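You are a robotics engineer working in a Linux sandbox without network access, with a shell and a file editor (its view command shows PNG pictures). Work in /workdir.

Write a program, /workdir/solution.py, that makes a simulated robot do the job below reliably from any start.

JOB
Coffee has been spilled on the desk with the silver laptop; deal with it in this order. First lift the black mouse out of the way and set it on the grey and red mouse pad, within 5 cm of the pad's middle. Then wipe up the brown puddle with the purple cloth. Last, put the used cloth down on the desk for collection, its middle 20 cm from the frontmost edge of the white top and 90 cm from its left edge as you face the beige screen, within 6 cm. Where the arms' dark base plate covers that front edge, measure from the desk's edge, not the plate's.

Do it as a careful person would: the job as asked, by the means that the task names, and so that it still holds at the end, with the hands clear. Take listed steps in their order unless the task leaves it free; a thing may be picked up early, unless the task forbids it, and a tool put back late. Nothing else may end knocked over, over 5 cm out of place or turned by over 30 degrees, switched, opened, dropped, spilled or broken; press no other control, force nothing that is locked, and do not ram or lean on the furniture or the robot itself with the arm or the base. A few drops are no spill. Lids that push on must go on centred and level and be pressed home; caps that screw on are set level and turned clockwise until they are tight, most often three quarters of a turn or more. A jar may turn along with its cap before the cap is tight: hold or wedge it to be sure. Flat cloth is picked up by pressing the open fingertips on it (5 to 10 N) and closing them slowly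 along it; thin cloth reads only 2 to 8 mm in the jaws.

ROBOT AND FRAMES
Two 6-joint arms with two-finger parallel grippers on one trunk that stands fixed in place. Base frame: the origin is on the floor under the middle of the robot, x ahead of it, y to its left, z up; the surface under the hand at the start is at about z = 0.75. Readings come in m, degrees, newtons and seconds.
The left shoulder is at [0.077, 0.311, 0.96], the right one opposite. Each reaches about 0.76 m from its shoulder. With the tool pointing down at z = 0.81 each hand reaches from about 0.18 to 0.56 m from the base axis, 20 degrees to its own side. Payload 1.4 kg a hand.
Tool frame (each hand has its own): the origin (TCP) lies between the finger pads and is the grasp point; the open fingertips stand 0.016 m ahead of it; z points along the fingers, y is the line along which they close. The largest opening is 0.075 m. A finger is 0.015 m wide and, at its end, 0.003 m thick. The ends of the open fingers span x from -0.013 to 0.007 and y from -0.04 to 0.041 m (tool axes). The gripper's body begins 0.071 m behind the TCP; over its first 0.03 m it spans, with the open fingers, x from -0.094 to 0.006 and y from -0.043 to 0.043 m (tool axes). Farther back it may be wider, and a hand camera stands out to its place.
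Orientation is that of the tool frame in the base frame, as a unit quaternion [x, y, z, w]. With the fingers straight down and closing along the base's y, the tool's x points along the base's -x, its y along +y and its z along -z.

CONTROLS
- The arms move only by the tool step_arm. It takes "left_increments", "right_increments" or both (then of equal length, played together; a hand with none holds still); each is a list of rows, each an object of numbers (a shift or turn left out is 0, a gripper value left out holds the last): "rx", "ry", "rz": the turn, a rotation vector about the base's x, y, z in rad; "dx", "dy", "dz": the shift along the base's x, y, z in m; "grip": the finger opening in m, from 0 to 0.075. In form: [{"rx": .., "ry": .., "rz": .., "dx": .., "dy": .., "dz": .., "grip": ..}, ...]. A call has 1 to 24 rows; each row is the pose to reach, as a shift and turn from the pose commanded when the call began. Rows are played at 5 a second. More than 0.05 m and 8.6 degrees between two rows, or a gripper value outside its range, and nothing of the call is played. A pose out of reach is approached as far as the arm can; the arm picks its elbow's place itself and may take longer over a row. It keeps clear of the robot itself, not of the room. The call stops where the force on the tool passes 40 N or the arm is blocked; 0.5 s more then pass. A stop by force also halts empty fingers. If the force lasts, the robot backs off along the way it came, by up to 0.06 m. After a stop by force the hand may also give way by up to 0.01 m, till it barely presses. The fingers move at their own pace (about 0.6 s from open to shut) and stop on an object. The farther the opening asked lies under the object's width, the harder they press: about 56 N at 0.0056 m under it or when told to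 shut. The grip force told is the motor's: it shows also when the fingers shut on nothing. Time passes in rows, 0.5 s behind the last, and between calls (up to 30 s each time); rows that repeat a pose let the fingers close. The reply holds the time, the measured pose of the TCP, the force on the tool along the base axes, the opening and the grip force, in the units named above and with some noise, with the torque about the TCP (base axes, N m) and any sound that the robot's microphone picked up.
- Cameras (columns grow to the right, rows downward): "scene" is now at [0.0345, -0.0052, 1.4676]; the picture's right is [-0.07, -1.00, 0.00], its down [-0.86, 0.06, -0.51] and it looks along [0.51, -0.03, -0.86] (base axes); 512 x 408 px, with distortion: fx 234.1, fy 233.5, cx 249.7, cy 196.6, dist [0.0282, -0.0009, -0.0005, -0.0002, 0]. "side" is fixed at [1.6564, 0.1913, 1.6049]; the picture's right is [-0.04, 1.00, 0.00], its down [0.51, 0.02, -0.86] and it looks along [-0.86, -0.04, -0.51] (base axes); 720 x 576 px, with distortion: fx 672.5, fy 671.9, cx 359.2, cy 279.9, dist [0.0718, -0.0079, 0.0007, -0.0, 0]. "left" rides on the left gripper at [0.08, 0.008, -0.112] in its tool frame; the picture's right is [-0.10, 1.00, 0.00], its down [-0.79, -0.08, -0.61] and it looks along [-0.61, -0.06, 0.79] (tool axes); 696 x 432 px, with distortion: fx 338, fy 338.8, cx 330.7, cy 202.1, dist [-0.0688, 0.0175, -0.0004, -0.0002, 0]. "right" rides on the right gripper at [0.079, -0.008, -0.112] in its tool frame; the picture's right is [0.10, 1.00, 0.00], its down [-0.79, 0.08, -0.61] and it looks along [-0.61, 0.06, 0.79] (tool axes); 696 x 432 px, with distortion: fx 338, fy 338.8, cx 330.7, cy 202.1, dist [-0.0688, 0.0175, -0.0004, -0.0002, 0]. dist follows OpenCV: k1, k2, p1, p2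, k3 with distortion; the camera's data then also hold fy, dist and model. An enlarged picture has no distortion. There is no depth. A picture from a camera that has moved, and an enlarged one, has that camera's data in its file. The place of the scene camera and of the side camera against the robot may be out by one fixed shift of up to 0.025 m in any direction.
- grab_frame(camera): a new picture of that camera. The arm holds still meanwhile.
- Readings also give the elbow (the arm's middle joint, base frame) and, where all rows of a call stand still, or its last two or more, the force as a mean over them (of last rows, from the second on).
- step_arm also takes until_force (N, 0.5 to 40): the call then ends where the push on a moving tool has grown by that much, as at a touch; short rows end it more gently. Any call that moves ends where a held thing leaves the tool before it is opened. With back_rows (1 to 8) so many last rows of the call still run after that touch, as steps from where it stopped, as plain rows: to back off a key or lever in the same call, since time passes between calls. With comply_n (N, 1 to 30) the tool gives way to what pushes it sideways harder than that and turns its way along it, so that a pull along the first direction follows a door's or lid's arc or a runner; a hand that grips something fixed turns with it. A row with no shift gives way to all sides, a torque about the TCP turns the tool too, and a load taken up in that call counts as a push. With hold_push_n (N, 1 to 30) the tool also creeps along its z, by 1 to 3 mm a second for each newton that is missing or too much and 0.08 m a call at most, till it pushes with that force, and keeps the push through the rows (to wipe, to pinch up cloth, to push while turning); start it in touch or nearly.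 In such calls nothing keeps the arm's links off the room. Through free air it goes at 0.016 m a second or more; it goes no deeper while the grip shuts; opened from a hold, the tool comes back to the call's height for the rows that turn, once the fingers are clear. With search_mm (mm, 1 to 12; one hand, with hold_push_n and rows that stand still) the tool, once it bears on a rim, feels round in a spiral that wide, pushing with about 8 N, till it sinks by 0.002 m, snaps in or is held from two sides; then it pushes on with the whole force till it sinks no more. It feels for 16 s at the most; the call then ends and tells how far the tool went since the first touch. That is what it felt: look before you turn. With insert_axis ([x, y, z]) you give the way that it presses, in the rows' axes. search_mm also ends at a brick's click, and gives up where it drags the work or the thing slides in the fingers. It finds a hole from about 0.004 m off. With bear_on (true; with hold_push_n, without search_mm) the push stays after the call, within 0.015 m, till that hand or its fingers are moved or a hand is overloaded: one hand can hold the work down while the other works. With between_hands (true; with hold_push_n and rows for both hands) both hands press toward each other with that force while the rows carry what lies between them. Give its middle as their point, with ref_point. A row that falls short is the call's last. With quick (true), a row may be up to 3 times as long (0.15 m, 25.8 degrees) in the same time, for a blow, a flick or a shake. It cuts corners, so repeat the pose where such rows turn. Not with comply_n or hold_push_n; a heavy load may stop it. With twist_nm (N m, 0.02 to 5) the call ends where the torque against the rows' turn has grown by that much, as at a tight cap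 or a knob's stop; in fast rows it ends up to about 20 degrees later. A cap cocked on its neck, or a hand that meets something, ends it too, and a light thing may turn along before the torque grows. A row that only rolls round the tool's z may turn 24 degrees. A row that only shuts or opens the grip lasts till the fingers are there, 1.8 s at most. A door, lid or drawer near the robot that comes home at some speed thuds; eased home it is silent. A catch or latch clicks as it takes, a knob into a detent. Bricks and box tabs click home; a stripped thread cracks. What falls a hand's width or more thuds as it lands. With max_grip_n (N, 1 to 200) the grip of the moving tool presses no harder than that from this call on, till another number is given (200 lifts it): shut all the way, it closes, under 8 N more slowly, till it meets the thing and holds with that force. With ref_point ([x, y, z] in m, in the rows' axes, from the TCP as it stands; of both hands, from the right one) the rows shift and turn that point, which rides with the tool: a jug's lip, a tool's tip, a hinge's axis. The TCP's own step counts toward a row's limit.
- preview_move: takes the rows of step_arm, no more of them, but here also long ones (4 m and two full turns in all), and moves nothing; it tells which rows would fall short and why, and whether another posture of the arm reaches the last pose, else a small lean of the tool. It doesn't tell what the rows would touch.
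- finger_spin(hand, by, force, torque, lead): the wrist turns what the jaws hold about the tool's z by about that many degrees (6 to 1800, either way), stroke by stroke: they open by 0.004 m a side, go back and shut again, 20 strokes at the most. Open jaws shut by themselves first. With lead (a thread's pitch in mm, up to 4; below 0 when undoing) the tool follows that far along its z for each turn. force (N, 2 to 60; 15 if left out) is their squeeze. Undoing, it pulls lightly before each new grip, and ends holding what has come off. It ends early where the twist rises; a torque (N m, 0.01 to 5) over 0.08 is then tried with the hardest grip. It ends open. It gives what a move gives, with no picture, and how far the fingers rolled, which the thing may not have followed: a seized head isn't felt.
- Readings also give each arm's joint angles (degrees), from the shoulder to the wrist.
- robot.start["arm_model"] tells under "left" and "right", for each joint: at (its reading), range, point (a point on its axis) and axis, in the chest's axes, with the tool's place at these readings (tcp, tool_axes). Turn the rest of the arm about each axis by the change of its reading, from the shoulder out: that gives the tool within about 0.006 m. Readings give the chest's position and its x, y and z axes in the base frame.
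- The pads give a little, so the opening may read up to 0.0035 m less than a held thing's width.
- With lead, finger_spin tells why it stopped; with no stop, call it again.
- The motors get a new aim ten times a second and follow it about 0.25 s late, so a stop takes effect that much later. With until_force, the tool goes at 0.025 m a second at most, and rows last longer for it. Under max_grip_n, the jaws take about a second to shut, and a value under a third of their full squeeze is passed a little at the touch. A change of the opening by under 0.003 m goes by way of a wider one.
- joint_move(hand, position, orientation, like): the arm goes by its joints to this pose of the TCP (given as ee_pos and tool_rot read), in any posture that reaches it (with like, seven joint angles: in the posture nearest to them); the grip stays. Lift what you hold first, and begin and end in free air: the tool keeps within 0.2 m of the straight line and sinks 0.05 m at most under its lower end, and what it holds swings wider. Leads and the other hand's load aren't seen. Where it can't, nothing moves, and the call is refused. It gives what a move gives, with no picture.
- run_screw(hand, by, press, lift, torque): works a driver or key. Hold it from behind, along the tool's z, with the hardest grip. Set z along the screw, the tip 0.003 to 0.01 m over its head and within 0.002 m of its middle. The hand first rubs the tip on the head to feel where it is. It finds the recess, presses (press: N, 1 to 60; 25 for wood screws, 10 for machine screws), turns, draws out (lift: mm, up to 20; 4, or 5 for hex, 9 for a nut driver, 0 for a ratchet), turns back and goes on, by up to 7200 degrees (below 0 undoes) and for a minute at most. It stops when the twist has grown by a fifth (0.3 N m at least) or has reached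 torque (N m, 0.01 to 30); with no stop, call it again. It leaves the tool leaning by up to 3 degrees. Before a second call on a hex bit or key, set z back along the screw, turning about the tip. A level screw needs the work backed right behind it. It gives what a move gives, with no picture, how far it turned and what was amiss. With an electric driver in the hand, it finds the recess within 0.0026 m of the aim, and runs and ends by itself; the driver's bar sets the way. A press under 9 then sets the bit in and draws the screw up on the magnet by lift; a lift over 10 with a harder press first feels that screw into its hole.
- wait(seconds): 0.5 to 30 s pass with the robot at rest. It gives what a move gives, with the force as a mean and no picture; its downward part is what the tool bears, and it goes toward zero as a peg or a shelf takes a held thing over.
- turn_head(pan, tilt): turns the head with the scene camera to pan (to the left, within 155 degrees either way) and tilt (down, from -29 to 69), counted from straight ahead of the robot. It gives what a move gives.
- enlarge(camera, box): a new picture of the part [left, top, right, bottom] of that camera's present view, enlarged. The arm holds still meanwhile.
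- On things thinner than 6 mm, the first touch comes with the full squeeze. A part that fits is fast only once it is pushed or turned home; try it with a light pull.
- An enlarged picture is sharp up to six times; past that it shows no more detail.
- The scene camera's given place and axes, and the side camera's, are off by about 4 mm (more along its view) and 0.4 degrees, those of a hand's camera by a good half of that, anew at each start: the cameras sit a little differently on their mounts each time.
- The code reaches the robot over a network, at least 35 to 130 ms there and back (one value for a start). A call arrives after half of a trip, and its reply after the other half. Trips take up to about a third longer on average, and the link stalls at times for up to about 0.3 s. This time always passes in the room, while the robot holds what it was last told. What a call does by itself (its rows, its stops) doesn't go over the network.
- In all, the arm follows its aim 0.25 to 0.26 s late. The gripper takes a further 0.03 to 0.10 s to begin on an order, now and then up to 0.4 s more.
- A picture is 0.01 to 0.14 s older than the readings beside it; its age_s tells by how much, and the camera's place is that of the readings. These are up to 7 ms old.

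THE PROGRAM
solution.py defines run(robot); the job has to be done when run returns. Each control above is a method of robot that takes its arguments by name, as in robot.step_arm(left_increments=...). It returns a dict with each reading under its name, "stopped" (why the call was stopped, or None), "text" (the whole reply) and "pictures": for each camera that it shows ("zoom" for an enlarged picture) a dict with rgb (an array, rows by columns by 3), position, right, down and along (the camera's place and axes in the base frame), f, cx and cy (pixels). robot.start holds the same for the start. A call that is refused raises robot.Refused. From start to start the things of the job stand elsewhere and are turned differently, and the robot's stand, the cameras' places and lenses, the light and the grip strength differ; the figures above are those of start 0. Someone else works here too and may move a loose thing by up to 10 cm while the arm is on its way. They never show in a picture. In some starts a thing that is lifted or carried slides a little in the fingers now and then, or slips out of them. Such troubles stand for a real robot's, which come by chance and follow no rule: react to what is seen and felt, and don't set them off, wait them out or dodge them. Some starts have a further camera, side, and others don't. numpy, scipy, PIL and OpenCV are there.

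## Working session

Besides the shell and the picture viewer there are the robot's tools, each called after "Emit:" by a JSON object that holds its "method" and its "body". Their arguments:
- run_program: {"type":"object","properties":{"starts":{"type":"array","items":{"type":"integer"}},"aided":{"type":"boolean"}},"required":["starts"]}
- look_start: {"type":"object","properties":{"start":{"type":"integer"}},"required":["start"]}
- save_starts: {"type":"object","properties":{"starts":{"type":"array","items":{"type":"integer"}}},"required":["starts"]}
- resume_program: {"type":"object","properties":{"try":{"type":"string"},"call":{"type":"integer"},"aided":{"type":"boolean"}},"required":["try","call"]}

Start 0 reads:
time_s: 0.0
left_ee_pos: [0.2643, 0.46, 0.9733]
left_tool_rot: [-0.001, 1.0, 0.005, -0.003]
left_force: [0.1, 0.5, -0.2]
left_moment: [0.0, -0.01, 0.0]
left_finger_gap: 0.0748
left_finger_force: 0.1
left_joint angles: [-32.4, 5.1, 0.0, 100.9, 74.0, 90.7, -32.3]
left_elbow: [0.0981, 0.3226, 1.2231]
right_ee_pos: [0.3541, -0.1747, 0.9432]
right_tool_rot: [0.001, 1.0, 0.004, 0.002]
right_force: [-0.7, -1.2, 0.2]
right_moment: [0.01, -0.02, 0.01]
right_finger_gap: 0.0749
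right_finger_force: 0.1
right_joint angles: [20.1, 19.5, 0.0, 90.0, 70.2, 89.6, 20.2]
right_elbow: [0.1621, -0.2645, 1.2102]
chest position: [-0.0001, -0.0, 0.96]
chest axes: [[1.0, -0.0002, 0.0], [0.0002, 1.0, 0.0], [0.0, 0.0, 1.0]]
head pan, tilt: [-3.7, 59.4]
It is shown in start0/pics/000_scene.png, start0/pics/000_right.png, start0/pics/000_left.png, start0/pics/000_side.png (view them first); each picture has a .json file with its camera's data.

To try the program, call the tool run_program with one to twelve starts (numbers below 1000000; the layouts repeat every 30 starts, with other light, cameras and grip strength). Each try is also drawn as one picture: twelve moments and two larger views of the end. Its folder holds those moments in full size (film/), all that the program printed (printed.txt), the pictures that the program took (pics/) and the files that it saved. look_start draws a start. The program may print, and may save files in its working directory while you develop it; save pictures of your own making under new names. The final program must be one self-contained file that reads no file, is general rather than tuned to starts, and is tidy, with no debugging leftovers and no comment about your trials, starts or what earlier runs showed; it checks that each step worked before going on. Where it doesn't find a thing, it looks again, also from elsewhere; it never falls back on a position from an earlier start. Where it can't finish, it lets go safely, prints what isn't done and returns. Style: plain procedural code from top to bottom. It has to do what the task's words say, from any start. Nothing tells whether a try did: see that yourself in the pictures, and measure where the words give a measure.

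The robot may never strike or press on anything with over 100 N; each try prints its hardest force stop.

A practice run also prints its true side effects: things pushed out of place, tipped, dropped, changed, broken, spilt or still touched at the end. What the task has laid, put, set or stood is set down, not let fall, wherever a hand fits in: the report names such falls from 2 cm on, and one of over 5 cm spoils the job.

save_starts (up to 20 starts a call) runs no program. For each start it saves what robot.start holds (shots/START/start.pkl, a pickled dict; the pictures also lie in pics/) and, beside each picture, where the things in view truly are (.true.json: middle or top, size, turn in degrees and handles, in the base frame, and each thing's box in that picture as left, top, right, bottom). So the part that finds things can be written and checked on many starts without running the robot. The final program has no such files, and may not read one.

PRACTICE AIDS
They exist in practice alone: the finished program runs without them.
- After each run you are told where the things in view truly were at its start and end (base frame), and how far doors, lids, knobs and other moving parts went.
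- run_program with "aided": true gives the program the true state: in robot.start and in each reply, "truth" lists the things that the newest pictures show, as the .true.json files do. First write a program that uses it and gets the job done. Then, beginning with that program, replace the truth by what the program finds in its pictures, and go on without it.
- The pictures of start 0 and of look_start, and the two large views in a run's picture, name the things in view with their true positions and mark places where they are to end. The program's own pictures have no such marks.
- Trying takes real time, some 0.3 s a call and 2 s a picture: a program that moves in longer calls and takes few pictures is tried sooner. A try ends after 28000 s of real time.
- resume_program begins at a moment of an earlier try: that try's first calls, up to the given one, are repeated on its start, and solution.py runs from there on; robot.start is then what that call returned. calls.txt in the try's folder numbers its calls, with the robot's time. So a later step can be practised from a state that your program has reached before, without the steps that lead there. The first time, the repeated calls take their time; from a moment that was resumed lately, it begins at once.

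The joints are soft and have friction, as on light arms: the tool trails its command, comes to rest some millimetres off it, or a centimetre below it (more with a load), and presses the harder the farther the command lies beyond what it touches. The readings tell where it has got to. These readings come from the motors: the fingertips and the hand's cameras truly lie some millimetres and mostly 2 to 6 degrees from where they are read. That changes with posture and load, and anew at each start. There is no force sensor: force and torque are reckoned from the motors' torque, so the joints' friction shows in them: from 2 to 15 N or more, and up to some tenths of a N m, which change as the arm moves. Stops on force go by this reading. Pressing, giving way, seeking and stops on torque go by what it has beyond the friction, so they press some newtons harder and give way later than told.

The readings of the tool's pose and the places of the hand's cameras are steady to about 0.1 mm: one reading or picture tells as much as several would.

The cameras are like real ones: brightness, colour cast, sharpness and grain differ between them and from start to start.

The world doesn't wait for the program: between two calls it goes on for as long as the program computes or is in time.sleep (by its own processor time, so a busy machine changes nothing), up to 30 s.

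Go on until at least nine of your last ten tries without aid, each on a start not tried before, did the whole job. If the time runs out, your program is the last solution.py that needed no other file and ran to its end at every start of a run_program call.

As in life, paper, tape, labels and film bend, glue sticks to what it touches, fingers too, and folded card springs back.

```bash
cd /workdir; ls -laR . | head -50; cat start0/pics/*.json; nproc; python3 -c "import cv2, scipy, numpy; print(cv2.__version__, scipy.__version__, numpy.__version__)"
```

```text
.:
total 16
drwxr-xr-x  4 agent agent 4096 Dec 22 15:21 .
drwxr-xr-x 22 root  root  4096 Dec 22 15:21 ..
drwxr-xr-x  2 agent agent 4096 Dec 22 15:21 pics
drwxr-xr-x  3 agent agent 4096 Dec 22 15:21 start0

./pics:
total 8
drwxr-xr-x 2 agent agent 4096 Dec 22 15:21 .
drwxr-xr-x 4 agent agent 4096 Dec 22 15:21 ..

./start0:
total 12
drwxr-xr-x 3 agent agent 4096 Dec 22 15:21 .
drwxr-xr-x 4 agent agent 4096 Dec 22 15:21 ..
drwxr-xr-x 2 agent agent 4096 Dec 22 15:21 pics

./start0/pics:
total 1332
drwxr-xr-x 2 agent agent   4096 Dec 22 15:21 .
drwxr-xr-x 3 agent agent   4096 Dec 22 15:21 ..
-rw-r--r-- 1 agent agent    275 Jan  1  1970 000_left.json
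-rw-r--r-- 1 agent agent 312890 Jan  1  1970 000_left.png
-rw-r--r-- 1 agent agent    278 Jan  1  1970 000_right.json
-rw-r--r-- 1 agent agent 314266 Jan  1  1970 000_right.png
-rw-r--r-- 1 agent agent    280 Jan  1  1970 000_scene.json
-rw-r--r-- 1 agent agent 256637 Jan  1  1970 000_scene.png
-rw-r--r-- 1 agent agent    274 Jan  1  1970 000_side.json
-rw-r--r-- 1 agent agent 449919 Jan  1  1970 000_side.png
{"position": [0.1863, 0.4654, 1.085], "right": [0.0952, 0.9954, 0.0098], "down": [0.7908, -0.0816, 0.6066], "along": [0.6045, -0.05, -0.795], "f": 338.0, "cx": 330.7, "cy": 202.1, "fy": 338.8, "dist": [-0.0688, 0.0175, -0.0004, -0.0002, 0], "model": "radial", "age_s": 0.035}{"position": [0.2738, -0.1844, 1.0556], "right": [-0.0955, 0.9954, 0.0094], "down": [0.7848, 0.0695, 0.616], "along": [0.6124, 0.0662, -0.7878], "f": 338.0, "cx": 330.7, "cy": 202.1, "fy": 338.8, "dist": [-0.0688, 0.0175, -0.0004, -0.0002, 0], "model": "radial", "age_s": 0.032}{"position": [0.0345, -0.0052, 1.4676], "right": [-0.0651, -0.9979, 0.0], "down": [-0.8592, 0.0561, -0.5085], "along": [0.5074, -0.0331, -0.8611], "f": 234.1, "cx": 249.7, "cy": 196.6, "fy": 233.5, "dist": [0.0282, -0.0009, -0.0005, -0.0002, 0], "model": "radial", "age_s": 0.045}{"position": [1.6564, 0.1913, 1.6049], "right": [-0.0414, 0.9991, 0.0], "down": [0.5102, 0.0211, -0.8598], "along": [-0.8591, -0.0356, -0.5106], "f": 672.5, "cx": 359.2, "cy": 279.9, "fy": 671.9, "dist": [0.0718, -0.0079, 0.0007, -0.0, 0], "model": "radial", "age_s": 0.029}2
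4.12.0 1.16.1 2.3.5
```

View /workdir/start0/pics/000_scene.png

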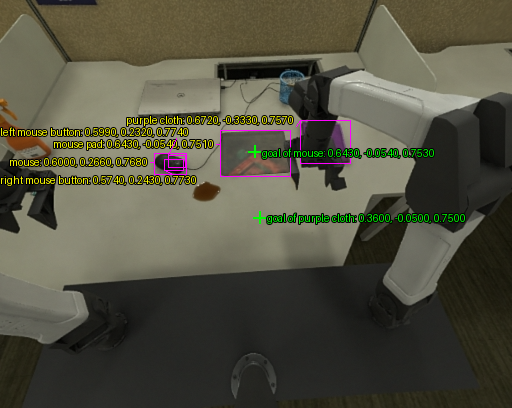

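View /workdir/start0/pics/000_right.png

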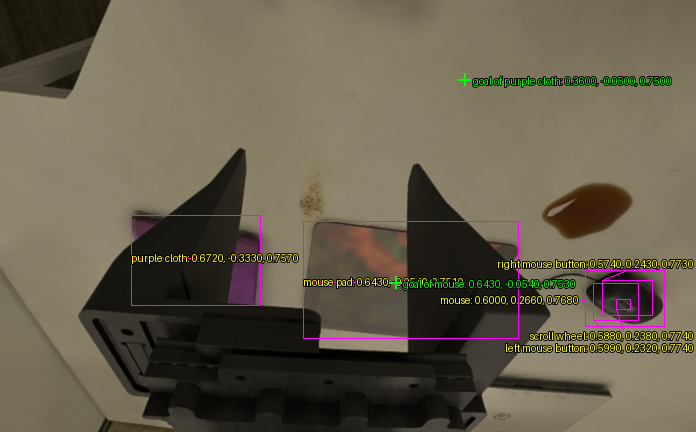

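View /workdir/start0/pics/000_left.png

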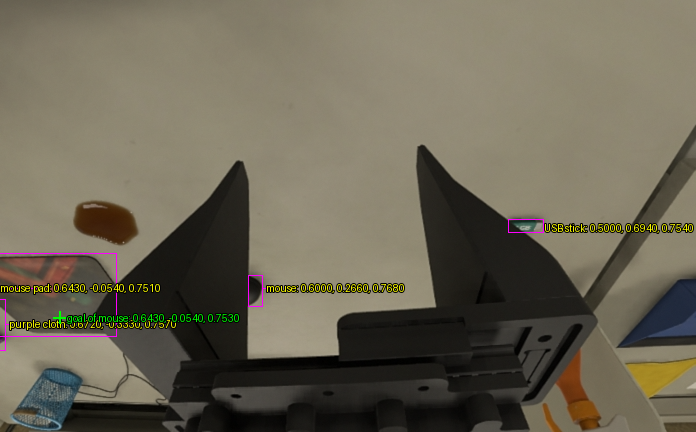

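View /workdir/start0/pics/000_side.png

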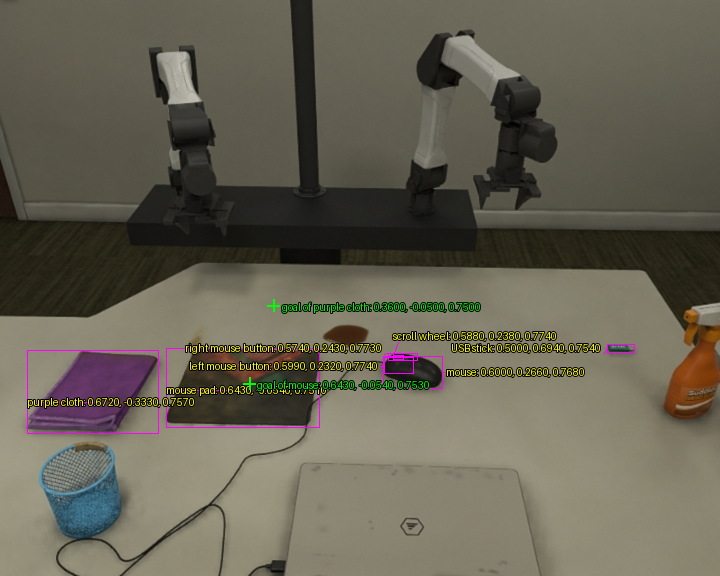

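Emit:
{"method": "save_starts", "body": {"starts": [0,1,2,3,4,5,6,7,8,9,10,11,12,13,14,15,16,17,18,19]}}

```text
shots/0: start.pkl, pics/000_scene.true.json, pics/000_right.true.json, pics/000_left.true.json, pics/000_side.true.json
shots/1: start.pkl, pics/000_scene.true.json, pics/000_right.true.json, pics/000_left.true.json, pics/000_side.true.json
shots/2: start.pkl, pics/000_scene.true.json, pics/000_right.true.json, pics/000_left.true.json, pics/000_side.true.json
shots/3: start.pkl, pics/000_scene.true.json, pics/000_right.true.json, pics/000_left.true.json, pics/000_side.true.json
shots/4: start.pkl, pics/000_scene.true.json, pics/000_right.true.json, pics/000_left.true.json, pics/000_side.true.json
shots/5: start.pkl, pics/000_scene.true.json, pics/000_right.true.json, pics/000_left.true.json, pics/000_side.true.json
shots/6: start.pkl, pics/000_scene.true.json, pics/000_right.true.json, pics/000_left.true.json, pics/000_side.true.json
shots/7: start.pkl, pics/000_scene.true.json, pics/000_right.true.json, pics/000_left.true.json, pics/000_side.true.json
shots/8: start.pkl, pics/000_scene.true.json, pics/000_right.true.json, pics/000_left.true.json, pics/000_side.true.json
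shots/9: start.pkl, pics/000_scene.true.json, pics/000_right.true.json, pics/000_left.true.json, pics/000_side.true.json
shots/10: start.pkl, pics/000_scene.true.json, pics/000_right.true.json, pics/000_left.true.json, pics/000_side.true.json
shots/11: start.pkl, pics/000_scene.true.json, pics/000_right.true.json, pics/000_left.true.json, pics/000_side.true.json
shots/12: start.pkl, pics/000_scene.true.json, pics/000_right.true.json, pics/000_left.true.json, pics/000_side.true.json
shots/13: start.pkl, pics/000_scene.true.json, pics/000_right.true.json, pics/000_left.true.json, pics/000_side.true.json
shots/14: start.pkl, pics/000_scene.true.json, pics/000_right.true.json, pics/000_left.true.json, pics/000_side.true.json
shots/15: start.pkl, pics/000_scene.true.json, pics/000_right.true.json, pics/000_left.true.json, pics/000_side.true.json
shots/16: start.pkl, pics/000_scene.true.json, pics/000_right.true.json, pics/000_left.true.json, pics/000_side.true.json
shots/17: start.pkl, pics/000_scene.true.json, pics/000_right.true.json, pics/000_left.true.json, pics/000_side.true.json
shots/18: start.pkl, pics/000_scene.true.json, pics/000_right.true.json, pics/000_left.true.json, pics/000_side.true.json
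shots/19: start.pkl, pics/000_scene.true.json, pics/000_right.true.json, pics/000_left.true.json, pics/000_side.true.json
```

```bash
cd /workdir; ls shots/0 shots/0/pics; cat shots/0/pics/000_side.true.json; echo; cat shots/0/pics/000_scene.true.json; python3 -c "
import pickle
d=pickle.load(open('shots/0/start.pkl','rb'))
for k,v in d.items():
    if k=='pictures':
        for c,p in v.items(): print(c,{a:(b if a!='rgb' else b.shape) for a,b in p.items()})
    else: print(k,':',v)
"
```

```text
shots/0:
pics
start.pkl

shots/0/pics:
000_left.json
000_left.png
000_left.true.json
000_right.json
000_right.png
000_right.true.json
000_scene.json
000_scene.png
000_scene.true.json
000_side.json
000_side.png
000_side.true.json
{"time_s": 0.0, "things": [{"name": "mouse", "centre": [0.6, 0.266, 0.768], "size": [0.063, 0.117, 0.036], "yaw": 156.0, "tilt": 0, "foot_top_z": [0.75, 0.786], "box": [383, 356, 442, 388]}, {"name": "mouse pad", "centre": [0.643, -0.054, 0.751], "corners": [[0.749, -0.18, 0.752], [0.749, 0.072, 0.752], [0.538, 0.073, 0.752], [0.538, -0.18, 0.752]], "top_z": 0.752, "own_corners": [[0.538, 0.073, 0.752], [0.538, -0.18, 0.752], [0.749, -0.18, 0.752], [0.749, 0.072, 0.752]], "lies_open": 1.0, "box": [166, 348, 319, 427]}, {"name": "purple cloth", "centre": [0.672, -0.333, 0.757], "corners": [[0.778, -0.261, 0.752], [0.574, -0.248, 0.755], [0.562, -0.404, 0.761], [0.772, -0.418, 0.752]], "top_z": 0.778, "own_corners": [[0.772, -0.418, 0.752], [0.774, -0.413, 0.755], [0.773, -0.409, 0.759], [0.76, -0.418, 0.763]], "lies_open": 0.26, "box": [27, 350, 158, 433]}, {"name": "desk front strip", "top": [0.296, 0.295, 0.75], "size": [1.1, 0.25], "yaw": -90.0}, {"name": "USB stick", "centre": [0.5, 0.694, 0.754], "size": [0.018, 0.008, 0.049], "yaw": 0.0, "tilt": 90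, "foot_top_z": [0.75, 0.758], "box": [607, 344, 634, 352]}, {"name": "right mouse button", "centre": [0.574, 0.243, 0.773], "moves": "turns", "axis": [0.91, -0.41, 0.0], "pivot": [0.6, 0.266, 0.784], "now": -0.0, "shut_open": [0.0, 2.0], "box": [388, 353, 417, 360]}, {"name": "scroll wheel", "centre": [0.588, 0.238, 0.774], "moves": "turns", "axis": [-0.91, 0.41, 0.0], "pivot": [0.587, 0.238, 0.774], "now": 0.0, "shut_open": [0.0, 360.0], "box": [393, 355, 403, 359]}, {"name": "left mouse button", "centre": [0.599, 0.232, 0.774], "moves": "turns", "axis": [0.91, -0.41, 0.0], "pivot": [0.6, 0.266, 0.784], "now": -0.0, "shut_open": [0.0, 2.0], "box": [384, 357, 413, 373]}]}
{"time_s": 0.0, "things": [{"name": "mouse", "centre": [0.6, 0.266, 0.768], "size": [0.063, 0.117, 0.036], "yaw": 156.0, "tilt": 0, "foot_top_z": [0.75, 0.786], "box": [154, 153, 186, 174]}, {"name": "mouse pad", "centre": [0.643, -0.054, 0.751], "corners": [[0.749, -0.18, 0.752], [0.749, 0.072, 0.752], [0.538, 0.073, 0.752], [0.538, -0.18, 0.752]], "top_z": 0.752, "own_corners": [[0.538, 0.073, 0.752], [0.538, -0.18, 0.752], [0.749, -0.18, 0.752], [0.749, 0.072, 0.752]], "lies_open": 1.0, "box": [220, 130, 290, 176]}, {"name": "purple cloth", "centre": [0.672, -0.333, 0.757], "corners": [[0.778, -0.261, 0.752], [0.574, -0.248, 0.755], [0.562, -0.404, 0.761], [0.772, -0.418, 0.752]], "top_z": 0.778, "own_corners": [[0.772, -0.418, 0.752], [0.774, -0.413, 0.755], [0.773, -0.409, 0.759], [0.76, -0.418, 0.763]], "lies_open": 0.26, "box": [300, 120, 350, 163]}, {"name": "desk front strip", "top": [0.296, 0.295, 0.75], "size": [1.1, 0.25], "yaw": -90.0}, {"name": "USB stick", "centre": [0.5, 0.694, 0.754], "size": [0.018, 0.008, 0.049], "yaw": 0.0, "tilt": 90, "foot_top_z": [0.75, 0.758]}, {"name": "right mouse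 button", "centre": [0.574, 0.243, 0.773], "moves": "turns", "axis": [0.91, -0.41, 0.0], "pivot": [0.6, 0.266, 0.784], "now": -0.0, "shut_open": [0.0, 2.0], "box": [164, 159, 183, 170]}, {"name": "scroll wheel", "centre": [0.588, 0.238, 0.774], "moves": "turns", "axis": [-0.91, 0.41, 0.0], "pivot": [0.587, 0.238, 0.774], "now": 0.0, "shut_open": [0.0, 360.0]}, {"name": "left mouse button", "centre": [0.599, 0.232, 0.774], "moves": "turns", "axis": [0.91, -0.41, 0.0], "pivot": [0.6, 0.266, 0.784], "now": -0.0, "shut_open": [0.0, 2.0], "box": [168, 155, 185, 167]}]}stopped : None
text : time_s: 0.0
left_ee_pos: [0.2643, 0.46, 0.9733]
left_tool_rot: [-0.001, 1.0, 0.005, -0.003]
left_force: [0.1, 0.5, -0.2]
left_moment: [0.0, -0.01, 0.0]
left_finger_gap: 0.0748
left_finger_force: 0.1
left_joint angles: [-32.4, 5.1, 0.0, 100.9, 74.0, 90.7, -32.3]
left_elbow: [0.0981, 0.3226, 1.2231]
right_ee_pos: [0.3541, -0.1747, 0.9432]
right_tool_rot: [0.001, 1.0, 0.004, 0.002]
right_force: [-0.7, -1.2, 0.2]
right_moment: [0.01, -0.02, 0.01]
right_finger_gap: 0.0749
right_finger_force: 0.1
right_joint angles: [20.1, 19.5, 0.0, 90.0, 70.2, 89.6, 20.2]
right_elbow: [0.1621, -0.2645, 1.2102]
chest position: [-0.0001, -0.0, 0.96]
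chest axes: [[1.0, -0.0002, 0.0], [0.0002, 1.0, 0.0], [0.0, 0.0, 1.0]]
head pan, tilt: [-3.7, 59.4]
time_s : 0.0
left_ee_pos : [0.2643, 0.46, 0.9733]
left_tool_rot : [-0.001, 1.0, 0.005, -0.003]
left_force : [0.1, 0.5, -0.2]
left_moment : [0.0, -0.01, 0.0]
left_finger_gap : 0.0748
left_finger_force : 0.1
left_joint angles : [-32.4, 5.1, 0.0, 100.9, 74.0, 90.7, -32.3]
left_elbow : [0.0981, 0.3226, 1.2231]
right_ee_pos : [0.3541, -0.1747, 0.9432]
right_tool_rot : [0.001, 1.0, 0.004, 0.002]
right_force : [-0.7, -1.2, 0.2]
right_moment : [0.01, -0.02, 0.01]
right_finger_gap : 0.0749
right_finger_force : 0.1
right_joint angles : [20.1, 19.5, 0.0, 90.0, 70.2, 89.6, 20.2]
right_elbow : [0.1621, -0.2645, 1.2102]
chest position : [-0.0001, -0.0, 0.96]
chest axes : [[1.0, -0.0002, 0.0], [0.0002, 1.0, 0.0], [0.0, 0.0, 1.0]]
head pan, tilt : [-3.7, 59.4]
scene {'position': array([ 0.0345, -0.0052,  1.4676]), 'right': array([-0.0651, -0.9979,  0.    ]), 'down': array([-0.8592,  0.0561, -0.5085]), 'along': array([ 0.5074, -0.0331, -0.8611]), 'f': 234.1, 'cx': 249.7, 'cy': 196.6, 'fy': 233.5, 'dist': array([ 0.0282, -0.0009, -0.0005, -0.0002,  0.    ]), 'model': 'radial', 'age_s': 0.045, 'rgb': (408, 512, 3)}
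right {'position': array([ 0.2738, -0.1844,  1.0556]), 'right': array([-0.0955,  0.9954,  0.0094]), 'down': array([0.7848, 0.0695, 0.616 ]), 'along': array([ 0.6124,  0.0662, -0.7878]), 'f': 338.0, 'cx': 330.7, 'cy': 202.1, 'fy': 338.8, 'dist': array([-0.0688,  0.0175, -0.0004, -0.0002,  0.    ]), 'model': 'radial', 'age_s': 0.032, 'rgb': (432, 696, 3)}
left {'position': array([0.1863, 0.4654, 1.085 ]), 'right': array([0.0952, 0.9954, 0.0098]), 'down': array([ 0.7908, -0.0816,  0.6066]), 'along': array([ 0.6045, -0.05  , -0.795 ]), 'f': 338.0, 'cx': 330.7, 'cy': 202.1, 'fy': 338.8, 'dist': array([-0.0688,  0.0175, -0.0004, -0.0002,  0.    ]), 'model': 'radial', 'age_s': 0.035, 'rgb': (432, 696, 3)}
side {'position': array([1.6564, 0.1913, 1.6049]), 'right': array([-0.0414,  0.9991,  0.    ]), 'down': array([ 0.5102,  0.0211, -0.8598]), 'along': array([-0.8591, -0.0356, -0.5106]), 'f': 672.5, 'cx': 359.2, 'cy': 279.9, 'fy': 671.9, 'dist': array([ 0.0718, -0.0079,  0.0007, -0.    ,  0.    ]), 'model': 'radial', 'age_s': 0.029, 'rgb': (576, 720, 3)}
arm_model : {'left': {'at': [-32.43, 5.08, 0.0, 100.88, 74.04, 90.66, -32.29], 'range': [[-148.0, 173.0], [-88.0, 118.0], [0.0, 0.0], [2.0, 175.0], [-88.0, 88.0], [2.0, 178.0], [-118.0, 118.0]], 'point': [[0.06, 0.3, -0.0409], [0.0769, 0.3107, 0.0], [0.0769, 0.3107, 0.0], [0.0966, 0.3233, 0.263], [0.3094, 0.4584, 0.2533], [0.3427, 0.4796, 0.1793], [0.3091, 0.4588, 0.144]], 'axis': [[0.0, 0.0, -1.0], [-0.5363, 0.844, 0.0], [0.0, 0.0, 0.0], [-0.5363, 0.844, 0.0], [-0.5363, 0.844, 0.0], [0.844, 0.5363, -0.0001], [0.0063, -0.0098, 0.9999]], 'slides': [False, False, False, False, False, False, False], 'tcp': [0.2643, 0.46, 0.0132], 'tool_axes': [[-1.0, -0.0025, 0.0063], [-0.0024, 1.0, 0.0098], [-0.0063, 0.0098, -0.9999]]}, 'right': {'at':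 [20.13, 19.47, 0.0, 90.03, 70.15, 89.59, 20.25], 'range': [[-148.0, 173.0], [-88.0, 118.0], [0.0, 0.0], [2.0, 175.0], [-88.0, 88.0], [2.0, 178.0], [-118.0, 118.0]], 'point': [[0.06, -0.3, -0.0409], [0.0788, -0.2931, 0.0], [0.0788, -0.2931, 0.0], [0.1614, -0.2628, 0.2489], [0.397, -0.1765, 0.2237], [0.4346, -0.1627, 0.15], [0.3976, -0.176, 0.1144]], 'axis': [[0.0, 0.0, 1.0], [-0.3441, 0.9389, 0.0], [0.0, 0.0, 0.0], [-0.3441, 0.9389, 0.0], [-0.3441, 0.9389, 0.0], [-0.9389, -0.3441, -0.0062], [0.0033, 0.0089, -1.0]], 'slides': [False, False, False, False, False, False, False], 'tcp': [0.354, -0.1748, -0.0167], 'tool_axes': [[-1.0, 0.0021, -0.0033], [0.0021, 1.0, 0.0089], [0.0033, 0.0089, -1.0]]}}
```

```bash
cd /workdir; mkdir -p dev; cat > dev/sum.py <<'E'
import json,glob,pickle,sys,numpy as np
for s in sorted(int(x.split('/')[-1]) for x in glob.glob('shots/*')):
    T={}
    for f in glob.glob(f'shots/{s}/pics/*.true.json'):
        for t in json.load(open(f))['things']: T[t['name']]=t
    d=pickle.load(open(f'shots/{s}/start.pkl','rb'))
    print(s,list(d['pictures']),d['head pan, tilt'],d['left_ee_pos'],d['right_ee_pos'],d['chest position'])
    for n in T:
        t=T[n]
        if 'button' in n or 'wheel' in n: continue
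        print('    ',n,t.get('centre',t.get('top')),t.get('yaw',''),t.get('size',''),t.get('corners',''),t.get('top_z',''))
E
python3 dev/sum.py
cat > dev/mont.py <<'E'
import sys,cv2,numpy as np
out=sys.argv[1]; cols=int(sys.argv[2]); sc=float(sys.argv[3]); fs=sys.argv[4:]
ims=[cv2.imread(f) for f in fs]
H=max(i.shape[0] for i in ims);W=max(i.shape[1] for i in ims)
H=int(H*sc);W=int(W*sc)
rows=(len(ims)+cols-1)//cols
M=np.zeros((rows*H,cols*W,3),np.uint8)
for k,(i,f) in enumerate(zip(ims,fs)):
    i=cv2.resize(i,(int(i.shape[1]*sc),int(i.shape[0]*sc)),interpolation=cv2.INTER_AREA if sc<1 else cv2.INTER_CUBIC)
    cv2.putText(i,f[-34:],(3,14),0,0.45,(0,255,255),1)
    M[k//cols*H:k//cols*H+i.shape[0],k%cols*W:k%cols*W+i.shape[1]]=i
cv2.imwrite(out,M)
E
python3 dev/mont.py /tmp/m.png 3 1 $(for i in 1 2 3 4 5 6 7 8 9; do echo shots/$i/pics/000_scene.png; done)
```

```text
0 ['scene', 'right', 'left', 'side'] [-3.7, 59.4] [0.2643, 0.46, 0.9733] [0.3541, -0.1747, 0.9432] [-0.0001, -0.0, 0.96]
     mouse [0.6, 0.266, 0.768] 156.0 [0.063, 0.117, 0.036]  
     mouse pad [0.643, -0.054, 0.751]   [[0.749, -0.18, 0.752], [0.749, 0.072, 0.752], [0.538, 0.073, 0.752], [0.538, -0.18, 0.752]] 0.752
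     purple cloth [0.672, -0.333, 0.757]   [[0.778, -0.261, 0.752], [0.574, -0.248, 0.755], [0.562, -0.404, 0.761], [0.772, -0.418, 0.752]] 0.778
     desk front strip [0.296, 0.295, 0.75] -90.0 [1.1, 0.25]  
     USB stick [0.5, 0.694, 0.754] 0.0 [0.018, 0.008, 0.049]  
1 ['scene', 'right', 'left', 'side'] [-8.2, 56.7] [0.276, 0.4421, 0.9982] [0.3492, -0.1855, 0.9429] [-0.0, -0.0002, 0.96]
     mouse [0.554, 0.248, 0.768] -169.0 [0.063, 0.117, 0.036]  
     mouse pad [0.643, -0.104, 0.751]   [[0.749, -0.23, 0.752], [0.749, 0.022, 0.752], [0.538, 0.023, 0.752], [0.538, -0.23, 0.752]] 0.752
     purple cloth [0.672, -0.383, 0.757]   [[0.778, -0.311, 0.752], [0.574, -0.298, 0.755], [0.562, -0.454, 0.761], [0.772, -0.468, 0.752]] 0.778
     desk front strip [0.296, 0.245, 0.75] -90.0 [1.1, 0.25]  
     USB stick [0.5, 0.644, 0.754] 0.0 [0.018, 0.008, 0.049]  
2 ['scene', 'right', 'left', 'side'] [-12.8, 60.8] [0.3335, 0.5142, 0.9432] [0.2979, -0.149, 1.006] [0.0, -0.0, 0.96]
     mouse [0.656, 0.222, 0.768] 28.0 [0.063, 0.117, 0.036]  
     mouse pad [0.593, -0.054, 0.751]   [[0.699, -0.18, 0.752], [0.699, 0.072, 0.752], [0.488, 0.073, 0.752], [0.488, -0.18, 0.752]] 0.752
     purple cloth [0.622, -0.333, 0.757]   [[0.728, -0.261, 0.752], [0.524, -0.248, 0.755], [0.512, -0.404, 0.761], [0.722, -0.418, 0.752]] 0.778
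     desk front strip [0.246, 0.295, 0.75] -90.0 [1.1, 0.25]  
     USB stick [0.45, 0.694, 0.754] 0.0 [0.018, 0.008, 0.049]  
     surface cleaner bottle trigger [0.641, 0.721, 0.93]    
     surface cleaner bottle [0.63, 0.75, 0.862] 110.0 [0.099, 0.052, 0.225]  
3 ['scene', 'right', 'left', 'side'] [-8.3, 68.8] [0.3138, 0.1099, 0.9745] [0.3419, -0.1956, 0.9641] [0.0, -0.0003, 0.96]
     mouse [0.651, 0.13, 0.768] -100.0 [0.063, 0.117, 0.036]  
     mouse pad [0.593, -0.054, 0.751]   [[0.699, -0.18, 0.752], [0.699, 0.072, 0.752], [0.488, 0.073, 0.752], [0.488, -0.18, 0.752]] 0.752
     purple cloth [0.622, -0.333, 0.757]   [[0.728, -0.261, 0.752], [0.524, -0.248, 0.755], [0.512, -0.404, 0.761], [0.722, -0.418, 0.752]] 0.778
     desk front strip [0.246, 0.295, 0.75] -90.0 [1.1, 0.25]  
4 ['scene', 'right', 'left', 'side'] [-24.1, 68.8] [0.3083, 0.1299, 0.9944] [0.2945, -0.158, 0.9841] [-0.0, -0.0001, 0.9601]
     mouse [0.693, 0.055, 0.768] 30.0 [0.063, 0.117, 0.036]  
     mouse pad [0.594, -0.104, 0.751]   [[0.579, -0.267, 0.752], [0.757, -0.089, 0.752], [0.609, 0.06, 0.752], [0.43, -0.119, 0.752]] 0.752
     purple cloth [0.416, -0.322, 0.757]   [[0.542, -0.346, 0.752], [0.407, -0.193, 0.755], [0.289, -0.294, 0.761], [0.427, -0.453, 0.752]] 0.778
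     desk front strip [0.595, 0.388, 0.75] -135.0 [1.1, 0.25]  
5 ['scene', 'right', 'left', 'side'] [0.8, 57.1] [0.2821, 0.435, 0.9901] [0.3234, -0.2265, 0.9428] [-0.0001, 0.0, 0.96]
     mouse [0.69, 0.159, 0.768] -42.0 [0.063, 0.117, 0.036]  
     mouse pad [0.593, -0.104, 0.751]   [[0.699, -0.23, 0.752], [0.699, 0.022, 0.752], [0.488, 0.023, 0.752], [0.488, -0.23, 0.752]] 0.752
     purple cloth [0.622, -0.383, 0.757]   [[0.728, -0.311, 0.752], [0.524, -0.298, 0.755], [0.512, -0.454, 0.761], [0.722, -0.468, 0.752]] 0.778
     desk front strip [0.246, 0.245, 0.75] -90.0 [1.1, 0.25]  
     USB stick [0.45, 0.644, 0.754] 0.0 [0.018, 0.008, 0.049]  
     surface cleaner bottle trigger [0.641, 0.671, 0.93]    
6 ['scene', 'right', 'left', 'side'] [-7.4, 59.8] [0.2447, 0.4899, 0.9878] [0.3662, -0.1479, 0.9433] [0.0001, -0.0001, 0.96]
     mouse [0.62, 0.422, 0.768] -11.0 [0.063, 0.117, 0.036]  
     mouse pad [0.643, -0.004, 0.751]   [[0.749, -0.13, 0.752], [0.749, 0.122, 0.752], [0.538, 0.123, 0.752], [0.538, -0.13, 0.752]] 0.752
     purple cloth [0.672, -0.283, 0.757]   [[0.778, -0.211, 0.752], [0.574, -0.198, 0.755], [0.562, -0.354, 0.761], [0.772, -0.368, 0.752]] 0.778
     desk front strip [0.296, 0.345, 0.75] -90.0 [1.1, 0.25]  
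     USB stick [0.5, 0.744, 0.754] 0.0 [0.018, 0.008, 0.049]  
7 ['scene', 'right', 'left', 'side'] [-1.9, 64.2] [0.3242, 0.5313, 0.9445] [0.3104, -0.1226, 0.9718] [0.0001, 0.0001, 0.9599]
     mouse [0.677, 0.354, 0.768] 140.0 [0.063, 0.117, 0.036]  
     mouse pad [0.643, -0.054, 0.751]   [[0.749, -0.18, 0.752], [0.749, 0.072, 0.752], [0.538, 0.073, 0.752], [0.538, -0.18, 0.752]] 0.752
     purple cloth [0.672, -0.333, 0.757]   [[0.778, -0.261, 0.752], [0.574, -0.248, 0.755], [0.562, -0.404, 0.761], [0.772, -0.418, 0.752]] 0.778
     desk front strip [0.296, 0.295, 0.75] -90.0 [1.1, 0.25]  
     USB stick [0.5, 0.694, 0.754] 0.0 [0.018, 0.008, 0.049]  
     surface cleaner bottle trigger [0.691, 0.721, 0.93]    
     surface cleaner bottle [0.68, 0.75, 0.862] 110.0 [0.099, 0.052, 0.225]  
8 ['scene', 'right', 'left', 'side'] [-6.3, 65.3] [0.3046, 0.5493, 0.9446] [0.2544, -0.0958, 1.0182] [-0.0001, -0.0, 0.9601]
     mouse [0.707, 0.368, 0.768] 113.0 [0.063, 0.117, 0.036]  
     mouse pad [0.593, -0.004, 0.751]   [[0.699, -0.13, 0.752], [0.699, 0.122, 0.752], [0.488, 0.123, 0.752], [0.488, -0.13, 0.752]] 0.752
     purple cloth [0.622, -0.283, 0.757]   [[0.728, -0.211, 0.752], [0.524, -0.198, 0.755], [0.512, -0.354, 0.761], [0.722, -0.368, 0.752]] 0.778
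     desk front strip [0.246, 0.345, 0.75] -90.0 [1.1, 0.25]  
     USB stick [0.45, 0.744, 0.754] 0.0 [0.018, 0.008, 0.049]  
     surface cleaner bottle trigger [0.641, 0.771, 0.93]    
     surface cleaner bottle [0.63, 0.8, 0.862] 110.0 [0.099, 0.052, 0.225]  
9 ['scene', 'right', 'left', 'side'] [-3.7, 68.5] [0.2564, 0.4703, 0.9735] [0.3685, -0.141, 0.943] [0.0001, -0.0, 0.9599]
     mouse [0.694, 0.22, 0.768] -106.0 [0.063, 0.117, 0.036]  
     mouse pad [0.593, -0.004, 0.751]   [[0.699, -0.13, 0.752], [0.699, 0.122, 0.752], [0.488, 0.123, 0.752], [0.488, -0.13, 0.752]] 0.752
     purple cloth [0.622, -0.283, 0.757]   [[0.728, -0.211, 0.752], [0.524, -0.198, 0.755], [0.512, -0.354, 0.761], [0.722, -0.368, 0.752]] 0.778
     desk front strip [0.246, 0.345, 0.75] -90.0 [1.1, 0.25]  
     USB stick [0.45, 0.744, 0.754] 0.0 [0.018, 0.008, 0.049]  
10 ['scene', 'right', 'left', 'side'] [-7.2, 58.1] [0.3258, 0.5237, 0.9432] [0.3161, -0.1032, 0.9434] [-0.0, 0.0001, 0.9601]
     mouse [0.534, 0.309, 0.768] 175.0 [0.063, 0.117, 0.036]  
     mouse pad [0.593, -0.053, 0.751]   [[0.699, -0.18, 0.752], [0.699, 0.073, 0.752], [0.488, 0.073, 0.752], [0.488, -0.18, 0.752]] 0.752
     purple cloth [0.622, -0.333, 0.757]   [[0.728, -0.261, 0.752], [0.524, -0.248, 0.755], [0.512, -0.404, 0.761], [0.722, -0.418, 0.752]] 0.778
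     desk front strip [0.246, 0.295, 0.75] -90.0 [1.1, 0.25]  
     USB stick [0.45, 0.695, 0.754] 0.0 [0.018, 0.008, 0.049]  
     surface cleaner bottle trigger [0.64, 0.721, 0.93]    
     surface cleaner bottle [0.63, 0.75, 0.862] 110.0 [0.099, 0.052, 0.225]  
11 ['scene', 'right', 'left', 'side'] [8.8, 66.7] [0.3061, 0.5488, 0.9462] [0.3169, -0.0993, 0.9427] [0.0, 0.0001, 0.9601]
     mouse [0.543, 0.339, 0.768] -142.0 [0.063, 0.117, 0.036]  
     mouse pad [0.593, -0.003, 0.751]   [[0.699, -0.13, 0.752], [0.699, 0.123, 0.752], [0.488, 0.123, 0.752], [0.488, -0.13, 0.752]] 0.752
     purple cloth [0.622, -0.283, 0.757]   [[0.728, -0.211, 0.752], [0.524, -0.198, 0.755], [0.512, -0.354, 0.761], [0.722, -0.368, 0.752]] 0.778
     desk front strip [0.246, 0.345, 0.75] -90.0 [1.1, 0.25]  
     USB stick [0.45, 0.745, 0.754] 0.0 [0.018, 0.008, 0.049]  
     surface cleaner bottle trigger [0.64, 0.771, 0.93]    
     surface cleaner bottle [0.63, 0.8, 0.862] 110.0 [0.099, 0.052, 0.225]  
12 ['scene', 'right', 'left', 'side'] [-18.1, 55.9] [0.356, 0.4949, 0.9431] [0.3288, -0.2178, 0.9691] [0.0001, 0.0002, 0.9602]
     mouse [0.64, 0.196, 0.768] 41.0 [0.063, 0.117, 0.036]  
     mouse pad [0.593, -0.104, 0.751]   [[0.699, -0.23, 0.752], [0.699, 0.022, 0.752], [0.488, 0.023, 0.752], [0.488, -0.23, 0.752]] 0.752
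     purple cloth [0.622, -0.383, 0.757]   [[0.728, -0.311, 0.752], [0.524, -0.298, 0.755], [0.512, -0.454, 0.761], [0.722, -0.468, 0.752]] 0.778
     desk front strip [0.246, 0.245, 0.75] -90.0 [1.1, 0.25]  
     USB stick [0.45, 0.644, 0.754] 0.0 [0.018, 0.008, 0.049]  
     surface cleaner bottle trigger [0.641, 0.671, 0.93]    
     surface cleaner bottle [0.63, 0.7, 0.862] 110.0 [0.099, 0.052, 0.225]  
13 ['scene', 'right', 'left', 'side'] [4.8, 66.2] [0.3106, 0.5436, 0.945] [0.3634, -0.154, 0.9435] [0.0, 0.0, 0.9602]
     mouse [0.468, 0.28, 0.768] -89.0 [0.063, 0.117, 0.036]  
     mouse pad [0.593, -0.004, 0.751]   [[0.699, -0.13, 0.752], [0.699, 0.122, 0.752], [0.488, 0.123, 0.752], [0.488, -0.13, 0.752]] 0.752
     purple cloth [0.622, -0.283, 0.757]   [[0.728, -0.211, 0.752], [0.524, -0.198, 0.755], [0.512, -0.354, 0.761], [0.722, -0.368, 0.752]] 0.778
     desk front strip [0.246, 0.345, 0.75] -90.0 [1.1, 0.25]  
     USB stick [0.45, 0.744, 0.754] 0.0 [0.018, 0.008, 0.049]  
     surface cleaner bottle trigger [0.641, 0.771, 0.93]    
     surface cleaner bottle [0.63, 0.8, 0.862] 110.0 [0.099, 0.052, 0.225]  
14 ['scene', 'right', 'left', 'side'] [-7.5, 67.6] [0.2657, 0.4627, 0.9994] [0.365, -0.1479, 0.943] [0.0, 0.0, 0.9601]
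     mouse [0.493, 0.281, 0.768] 143.0 [0.063, 0.117, 0.036]  
     mouse pad [0.593, -0.054, 0.751]   [[0.699, -0.18, 0.752], [0.699, 0.072, 0.752], [0.488, 0.073, 0.752], [0.488, -0.18, 0.752]] 0.752
     purple cloth [0.622, -0.333, 0.757]   [[0.728, -0.261, 0.752], [0.524, -0.248, 0.755], [0.512, -0.404, 0.761], [0.722, -0.418, 0.752]] 0.778
     desk front strip [0.246, 0.295, 0.75] -90.0 [1.1, 0.25]  
     USB stick [0.45, 0.694, 0.754] 0.0 [0.018, 0.008, 0.049]  
15 ['scene', 'right', 'left', 'side'] [1.1, 60.8] [0.3061, 0.5483, 0.9435] [0.2647, -0.0701, 0.9743] [0.0001, 0.0001, 0.96]
     mouse [0.609, 0.351, 0.768] -172.0 [0.063, 0.117, 0.036]  
     mouse pad [0.643, -0.004, 0.751]   [[0.749, -0.13, 0.752], [0.749, 0.122, 0.752], [0.538, 0.123, 0.752], [0.538, -0.13, 0.752]] 0.752
     purple cloth [0.672, -0.283, 0.757]   [[0.778, -0.211, 0.752], [0.574, -0.198, 0.755], [0.562, -0.354, 0.761], [0.772, -0.368, 0.752]] 0.778
     desk front strip [0.296, 0.345, 0.75] -90.0 [1.1, 0.25]  
     USB stick [0.5, 0.744, 0.754] 0.0 [0.018, 0.008, 0.049]  
     surface cleaner bottle trigger [0.691, 0.771, 0.93]    
16 ['scene', 'right', 'left', 'side'] [3.5, 62.2] [0.3271, 0.5287, 0.9446] [0.2998, -0.1455, 0.9884] [-0.0, -0.0001, 0.9601]
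     mouse [0.662, 0.322, 0.768] -136.0 [0.063, 0.117, 0.036]  
     mouse pad [0.643, -0.054, 0.751]   [[0.749, -0.18, 0.752], [0.749, 0.072, 0.752], [0.538, 0.073, 0.752], [0.538, -0.18, 0.752]] 0.752
     purple cloth [0.672, -0.333, 0.757]   [[0.778, -0.261, 0.752], [0.574, -0.248, 0.755], [0.562, -0.404, 0.761], [0.772, -0.418, 0.752]] 0.778
     desk front strip [0.296, 0.295, 0.75] -90.0 [1.1, 0.25]  
     USB stick [0.5, 0.694, 0.754] 0.0 [0.018, 0.008, 0.049]  
     surface cleaner bottle trigger [0.691, 0.721, 0.93]    
     surface cleaner bottle [0.68, 0.75, 0.862] 110.0 [0.099, 0.052, 0.225]  
17 ['scene', 'right', 'left', 'side'] [-15.2, 62.8] [0.3346, 0.5189, 0.9439] [0.2915, -0.161, 1.0003] [-0.0, -0.0001, 0.9599]
     mouse [0.598, 0.233, 0.768] -15.0 [0.063, 0.117, 0.036]  
     mouse pad [0.593, -0.054, 0.751]   [[0.699, -0.18, 0.752], [0.699, 0.072, 0.752], [0.488, 0.073, 0.752], [0.488, -0.18, 0.752]] 0.752
     purple cloth [0.622, -0.333, 0.757]   [[0.728, -0.261, 0.752], [0.524, -0.248, 0.755], [0.512, -0.404, 0.761], [0.722, -0.418, 0.752]] 0.778
     desk front strip [0.246, 0.295, 0.75] -90.0 [1.1, 0.25]  
     USB stick [0.45, 0.694, 0.754] 0.0 [0.018, 0.008, 0.049]  
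     surface cleaner bottle trigger [0.641, 0.721, 0.93]    
     surface cleaner bottle [0.63, 0.75, 0.862] 110.0 [0.099, 0.052, 0.225]  
18 ['scene', 'right', 'left', 'side'] [3.9, 59.8] [0.3337, 0.5244, 0.9422] [0.2944, -0.1577, 0.999] [0.0002, 0.0001, 0.96]
     mouse [0.642, 0.283, 0.768] 147.0 [0.063, 0.117, 0.036]  
     mouse pad [0.593, -0.054, 0.751]   [[0.699, -0.18, 0.752], [0.699, 0.072, 0.752], [0.488, 0.073, 0.752], [0.488, -0.18, 0.752]] 0.752
     purple cloth [0.622, -0.333, 0.757]   [[0.728, -0.261, 0.752], [0.524, -0.248, 0.755], [0.512, -0.404, 0.761], [0.722, -0.418, 0.752]] 0.778
     desk front strip [0.246, 0.295, 0.75] -90.0 [1.1, 0.25]  
     USB stick [0.45, 0.694, 0.754] 0.0 [0.018, 0.008, 0.049]  
     surface cleaner bottle trigger [0.641, 0.721, 0.93]    
     surface cleaner bottle [0.63, 0.75, 0.862] 110.0 [0.099, 0.052, 0.225]  
19 ['scene', 'right', 'left', 'side'] [-12.7, 55.2] [0.3298, 0.5291, 0.9415] [0.3501, -0.1832, 0.9428] [-0.0001, 0.0001, 0.9599]
     mouse [0.638, 0.324, 0.768] 158.0 [0.063, 0.117, 0.036]  
     mouse pad [0.643, -0.054, 0.751]   [[0.749, -0.18, 0.752], [0.749, 0.072, 0.752], [0.538, 0.073, 0.752], [0.538, -0.18, 0.752]] 0.752
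     purple cloth [0.672, -0.333, 0.757]   [[0.778, -0.261, 0.752], [0.574, -0.248, 0.755], [0.562, -0.404, 0.761], [0.772, -0.418, 0.752]] 0.778
     desk front strip [0.296, 0.295, 0.75] -90.0 [1.1, 0.25]  
     USB stick [0.5, 0.694, 0.754] 0.0 [0.018, 0.008, 0.049]  
     surface cleaner bottle trigger [0.691, 0.721, 0.93]    
     surface cleaner bottle [0.68, 0.75, 0.862] 110.0 [0.099, 0.052, 0.225]  
```

View /tmp/m.png

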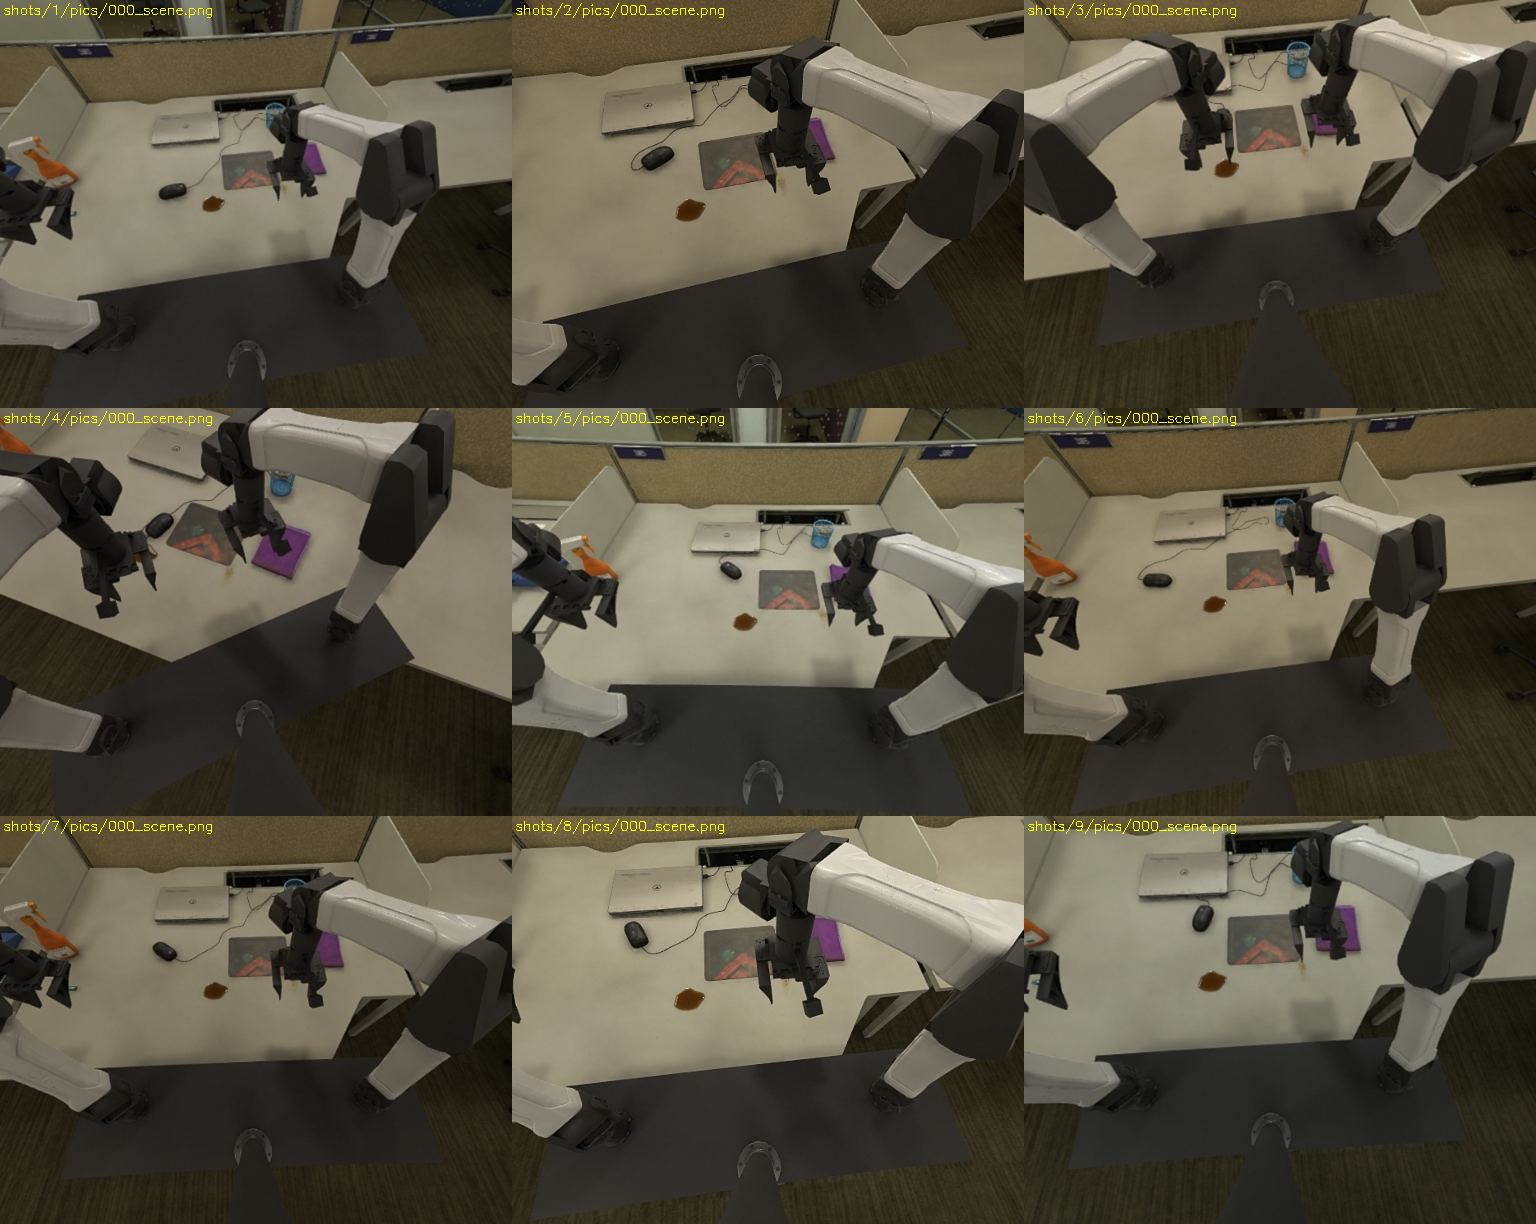

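Emit:
{"method": "look_start", "body": {"start": 4}}

```text
time_s: 0.0
left_ee_pos: [0.3083, 0.1299, 0.9944]
left_tool_rot: [0.002, 1.0, 0.001, 0.004]
left_force: [-0.6, 0.7, -1.0]
left_moment: [-0.01, 0.0, 0.0]
left_finger_gap: 0.0749
left_finger_force: 0.1
left_joint angles: [30.3, 14.4, 0.0, 85.0, 80.4, 90.3, 30.2]
left_elbow: [0.1323, 0.2589, 1.2166]
right_ee_pos: [0.2945, -0.158, 0.9841]
right_tool_rot: [0.001, 1.0, 0.005, 0.001]
right_force: [0.1, -0.5, 0.7]
right_moment: [0.0, -0.01, 0.0]
right_finger_gap: 0.075
right_finger_force: 0.1
right_joint angles: [26.8, 8.5, 0.0, 94.5, 76.6, 89.6, 26.9]
right_elbow: [0.1132, -0.2718, 1.2192]
chest position: [-0.0, -0.0001, 0.9601]
chest axes: [[1.0, 0.0, 0.0], [0.0, 1.0, 0.0], [0.0, 0.0, 1.0]]
head pan, tilt: [-24.1, 68.8]
pictures: runs/002_start4/pics/000_scene.png, runs/002_start4/pics/000_right.png, runs/002_start4/pics/000_left.png, runs/002_start4/pics/000_side.png
```

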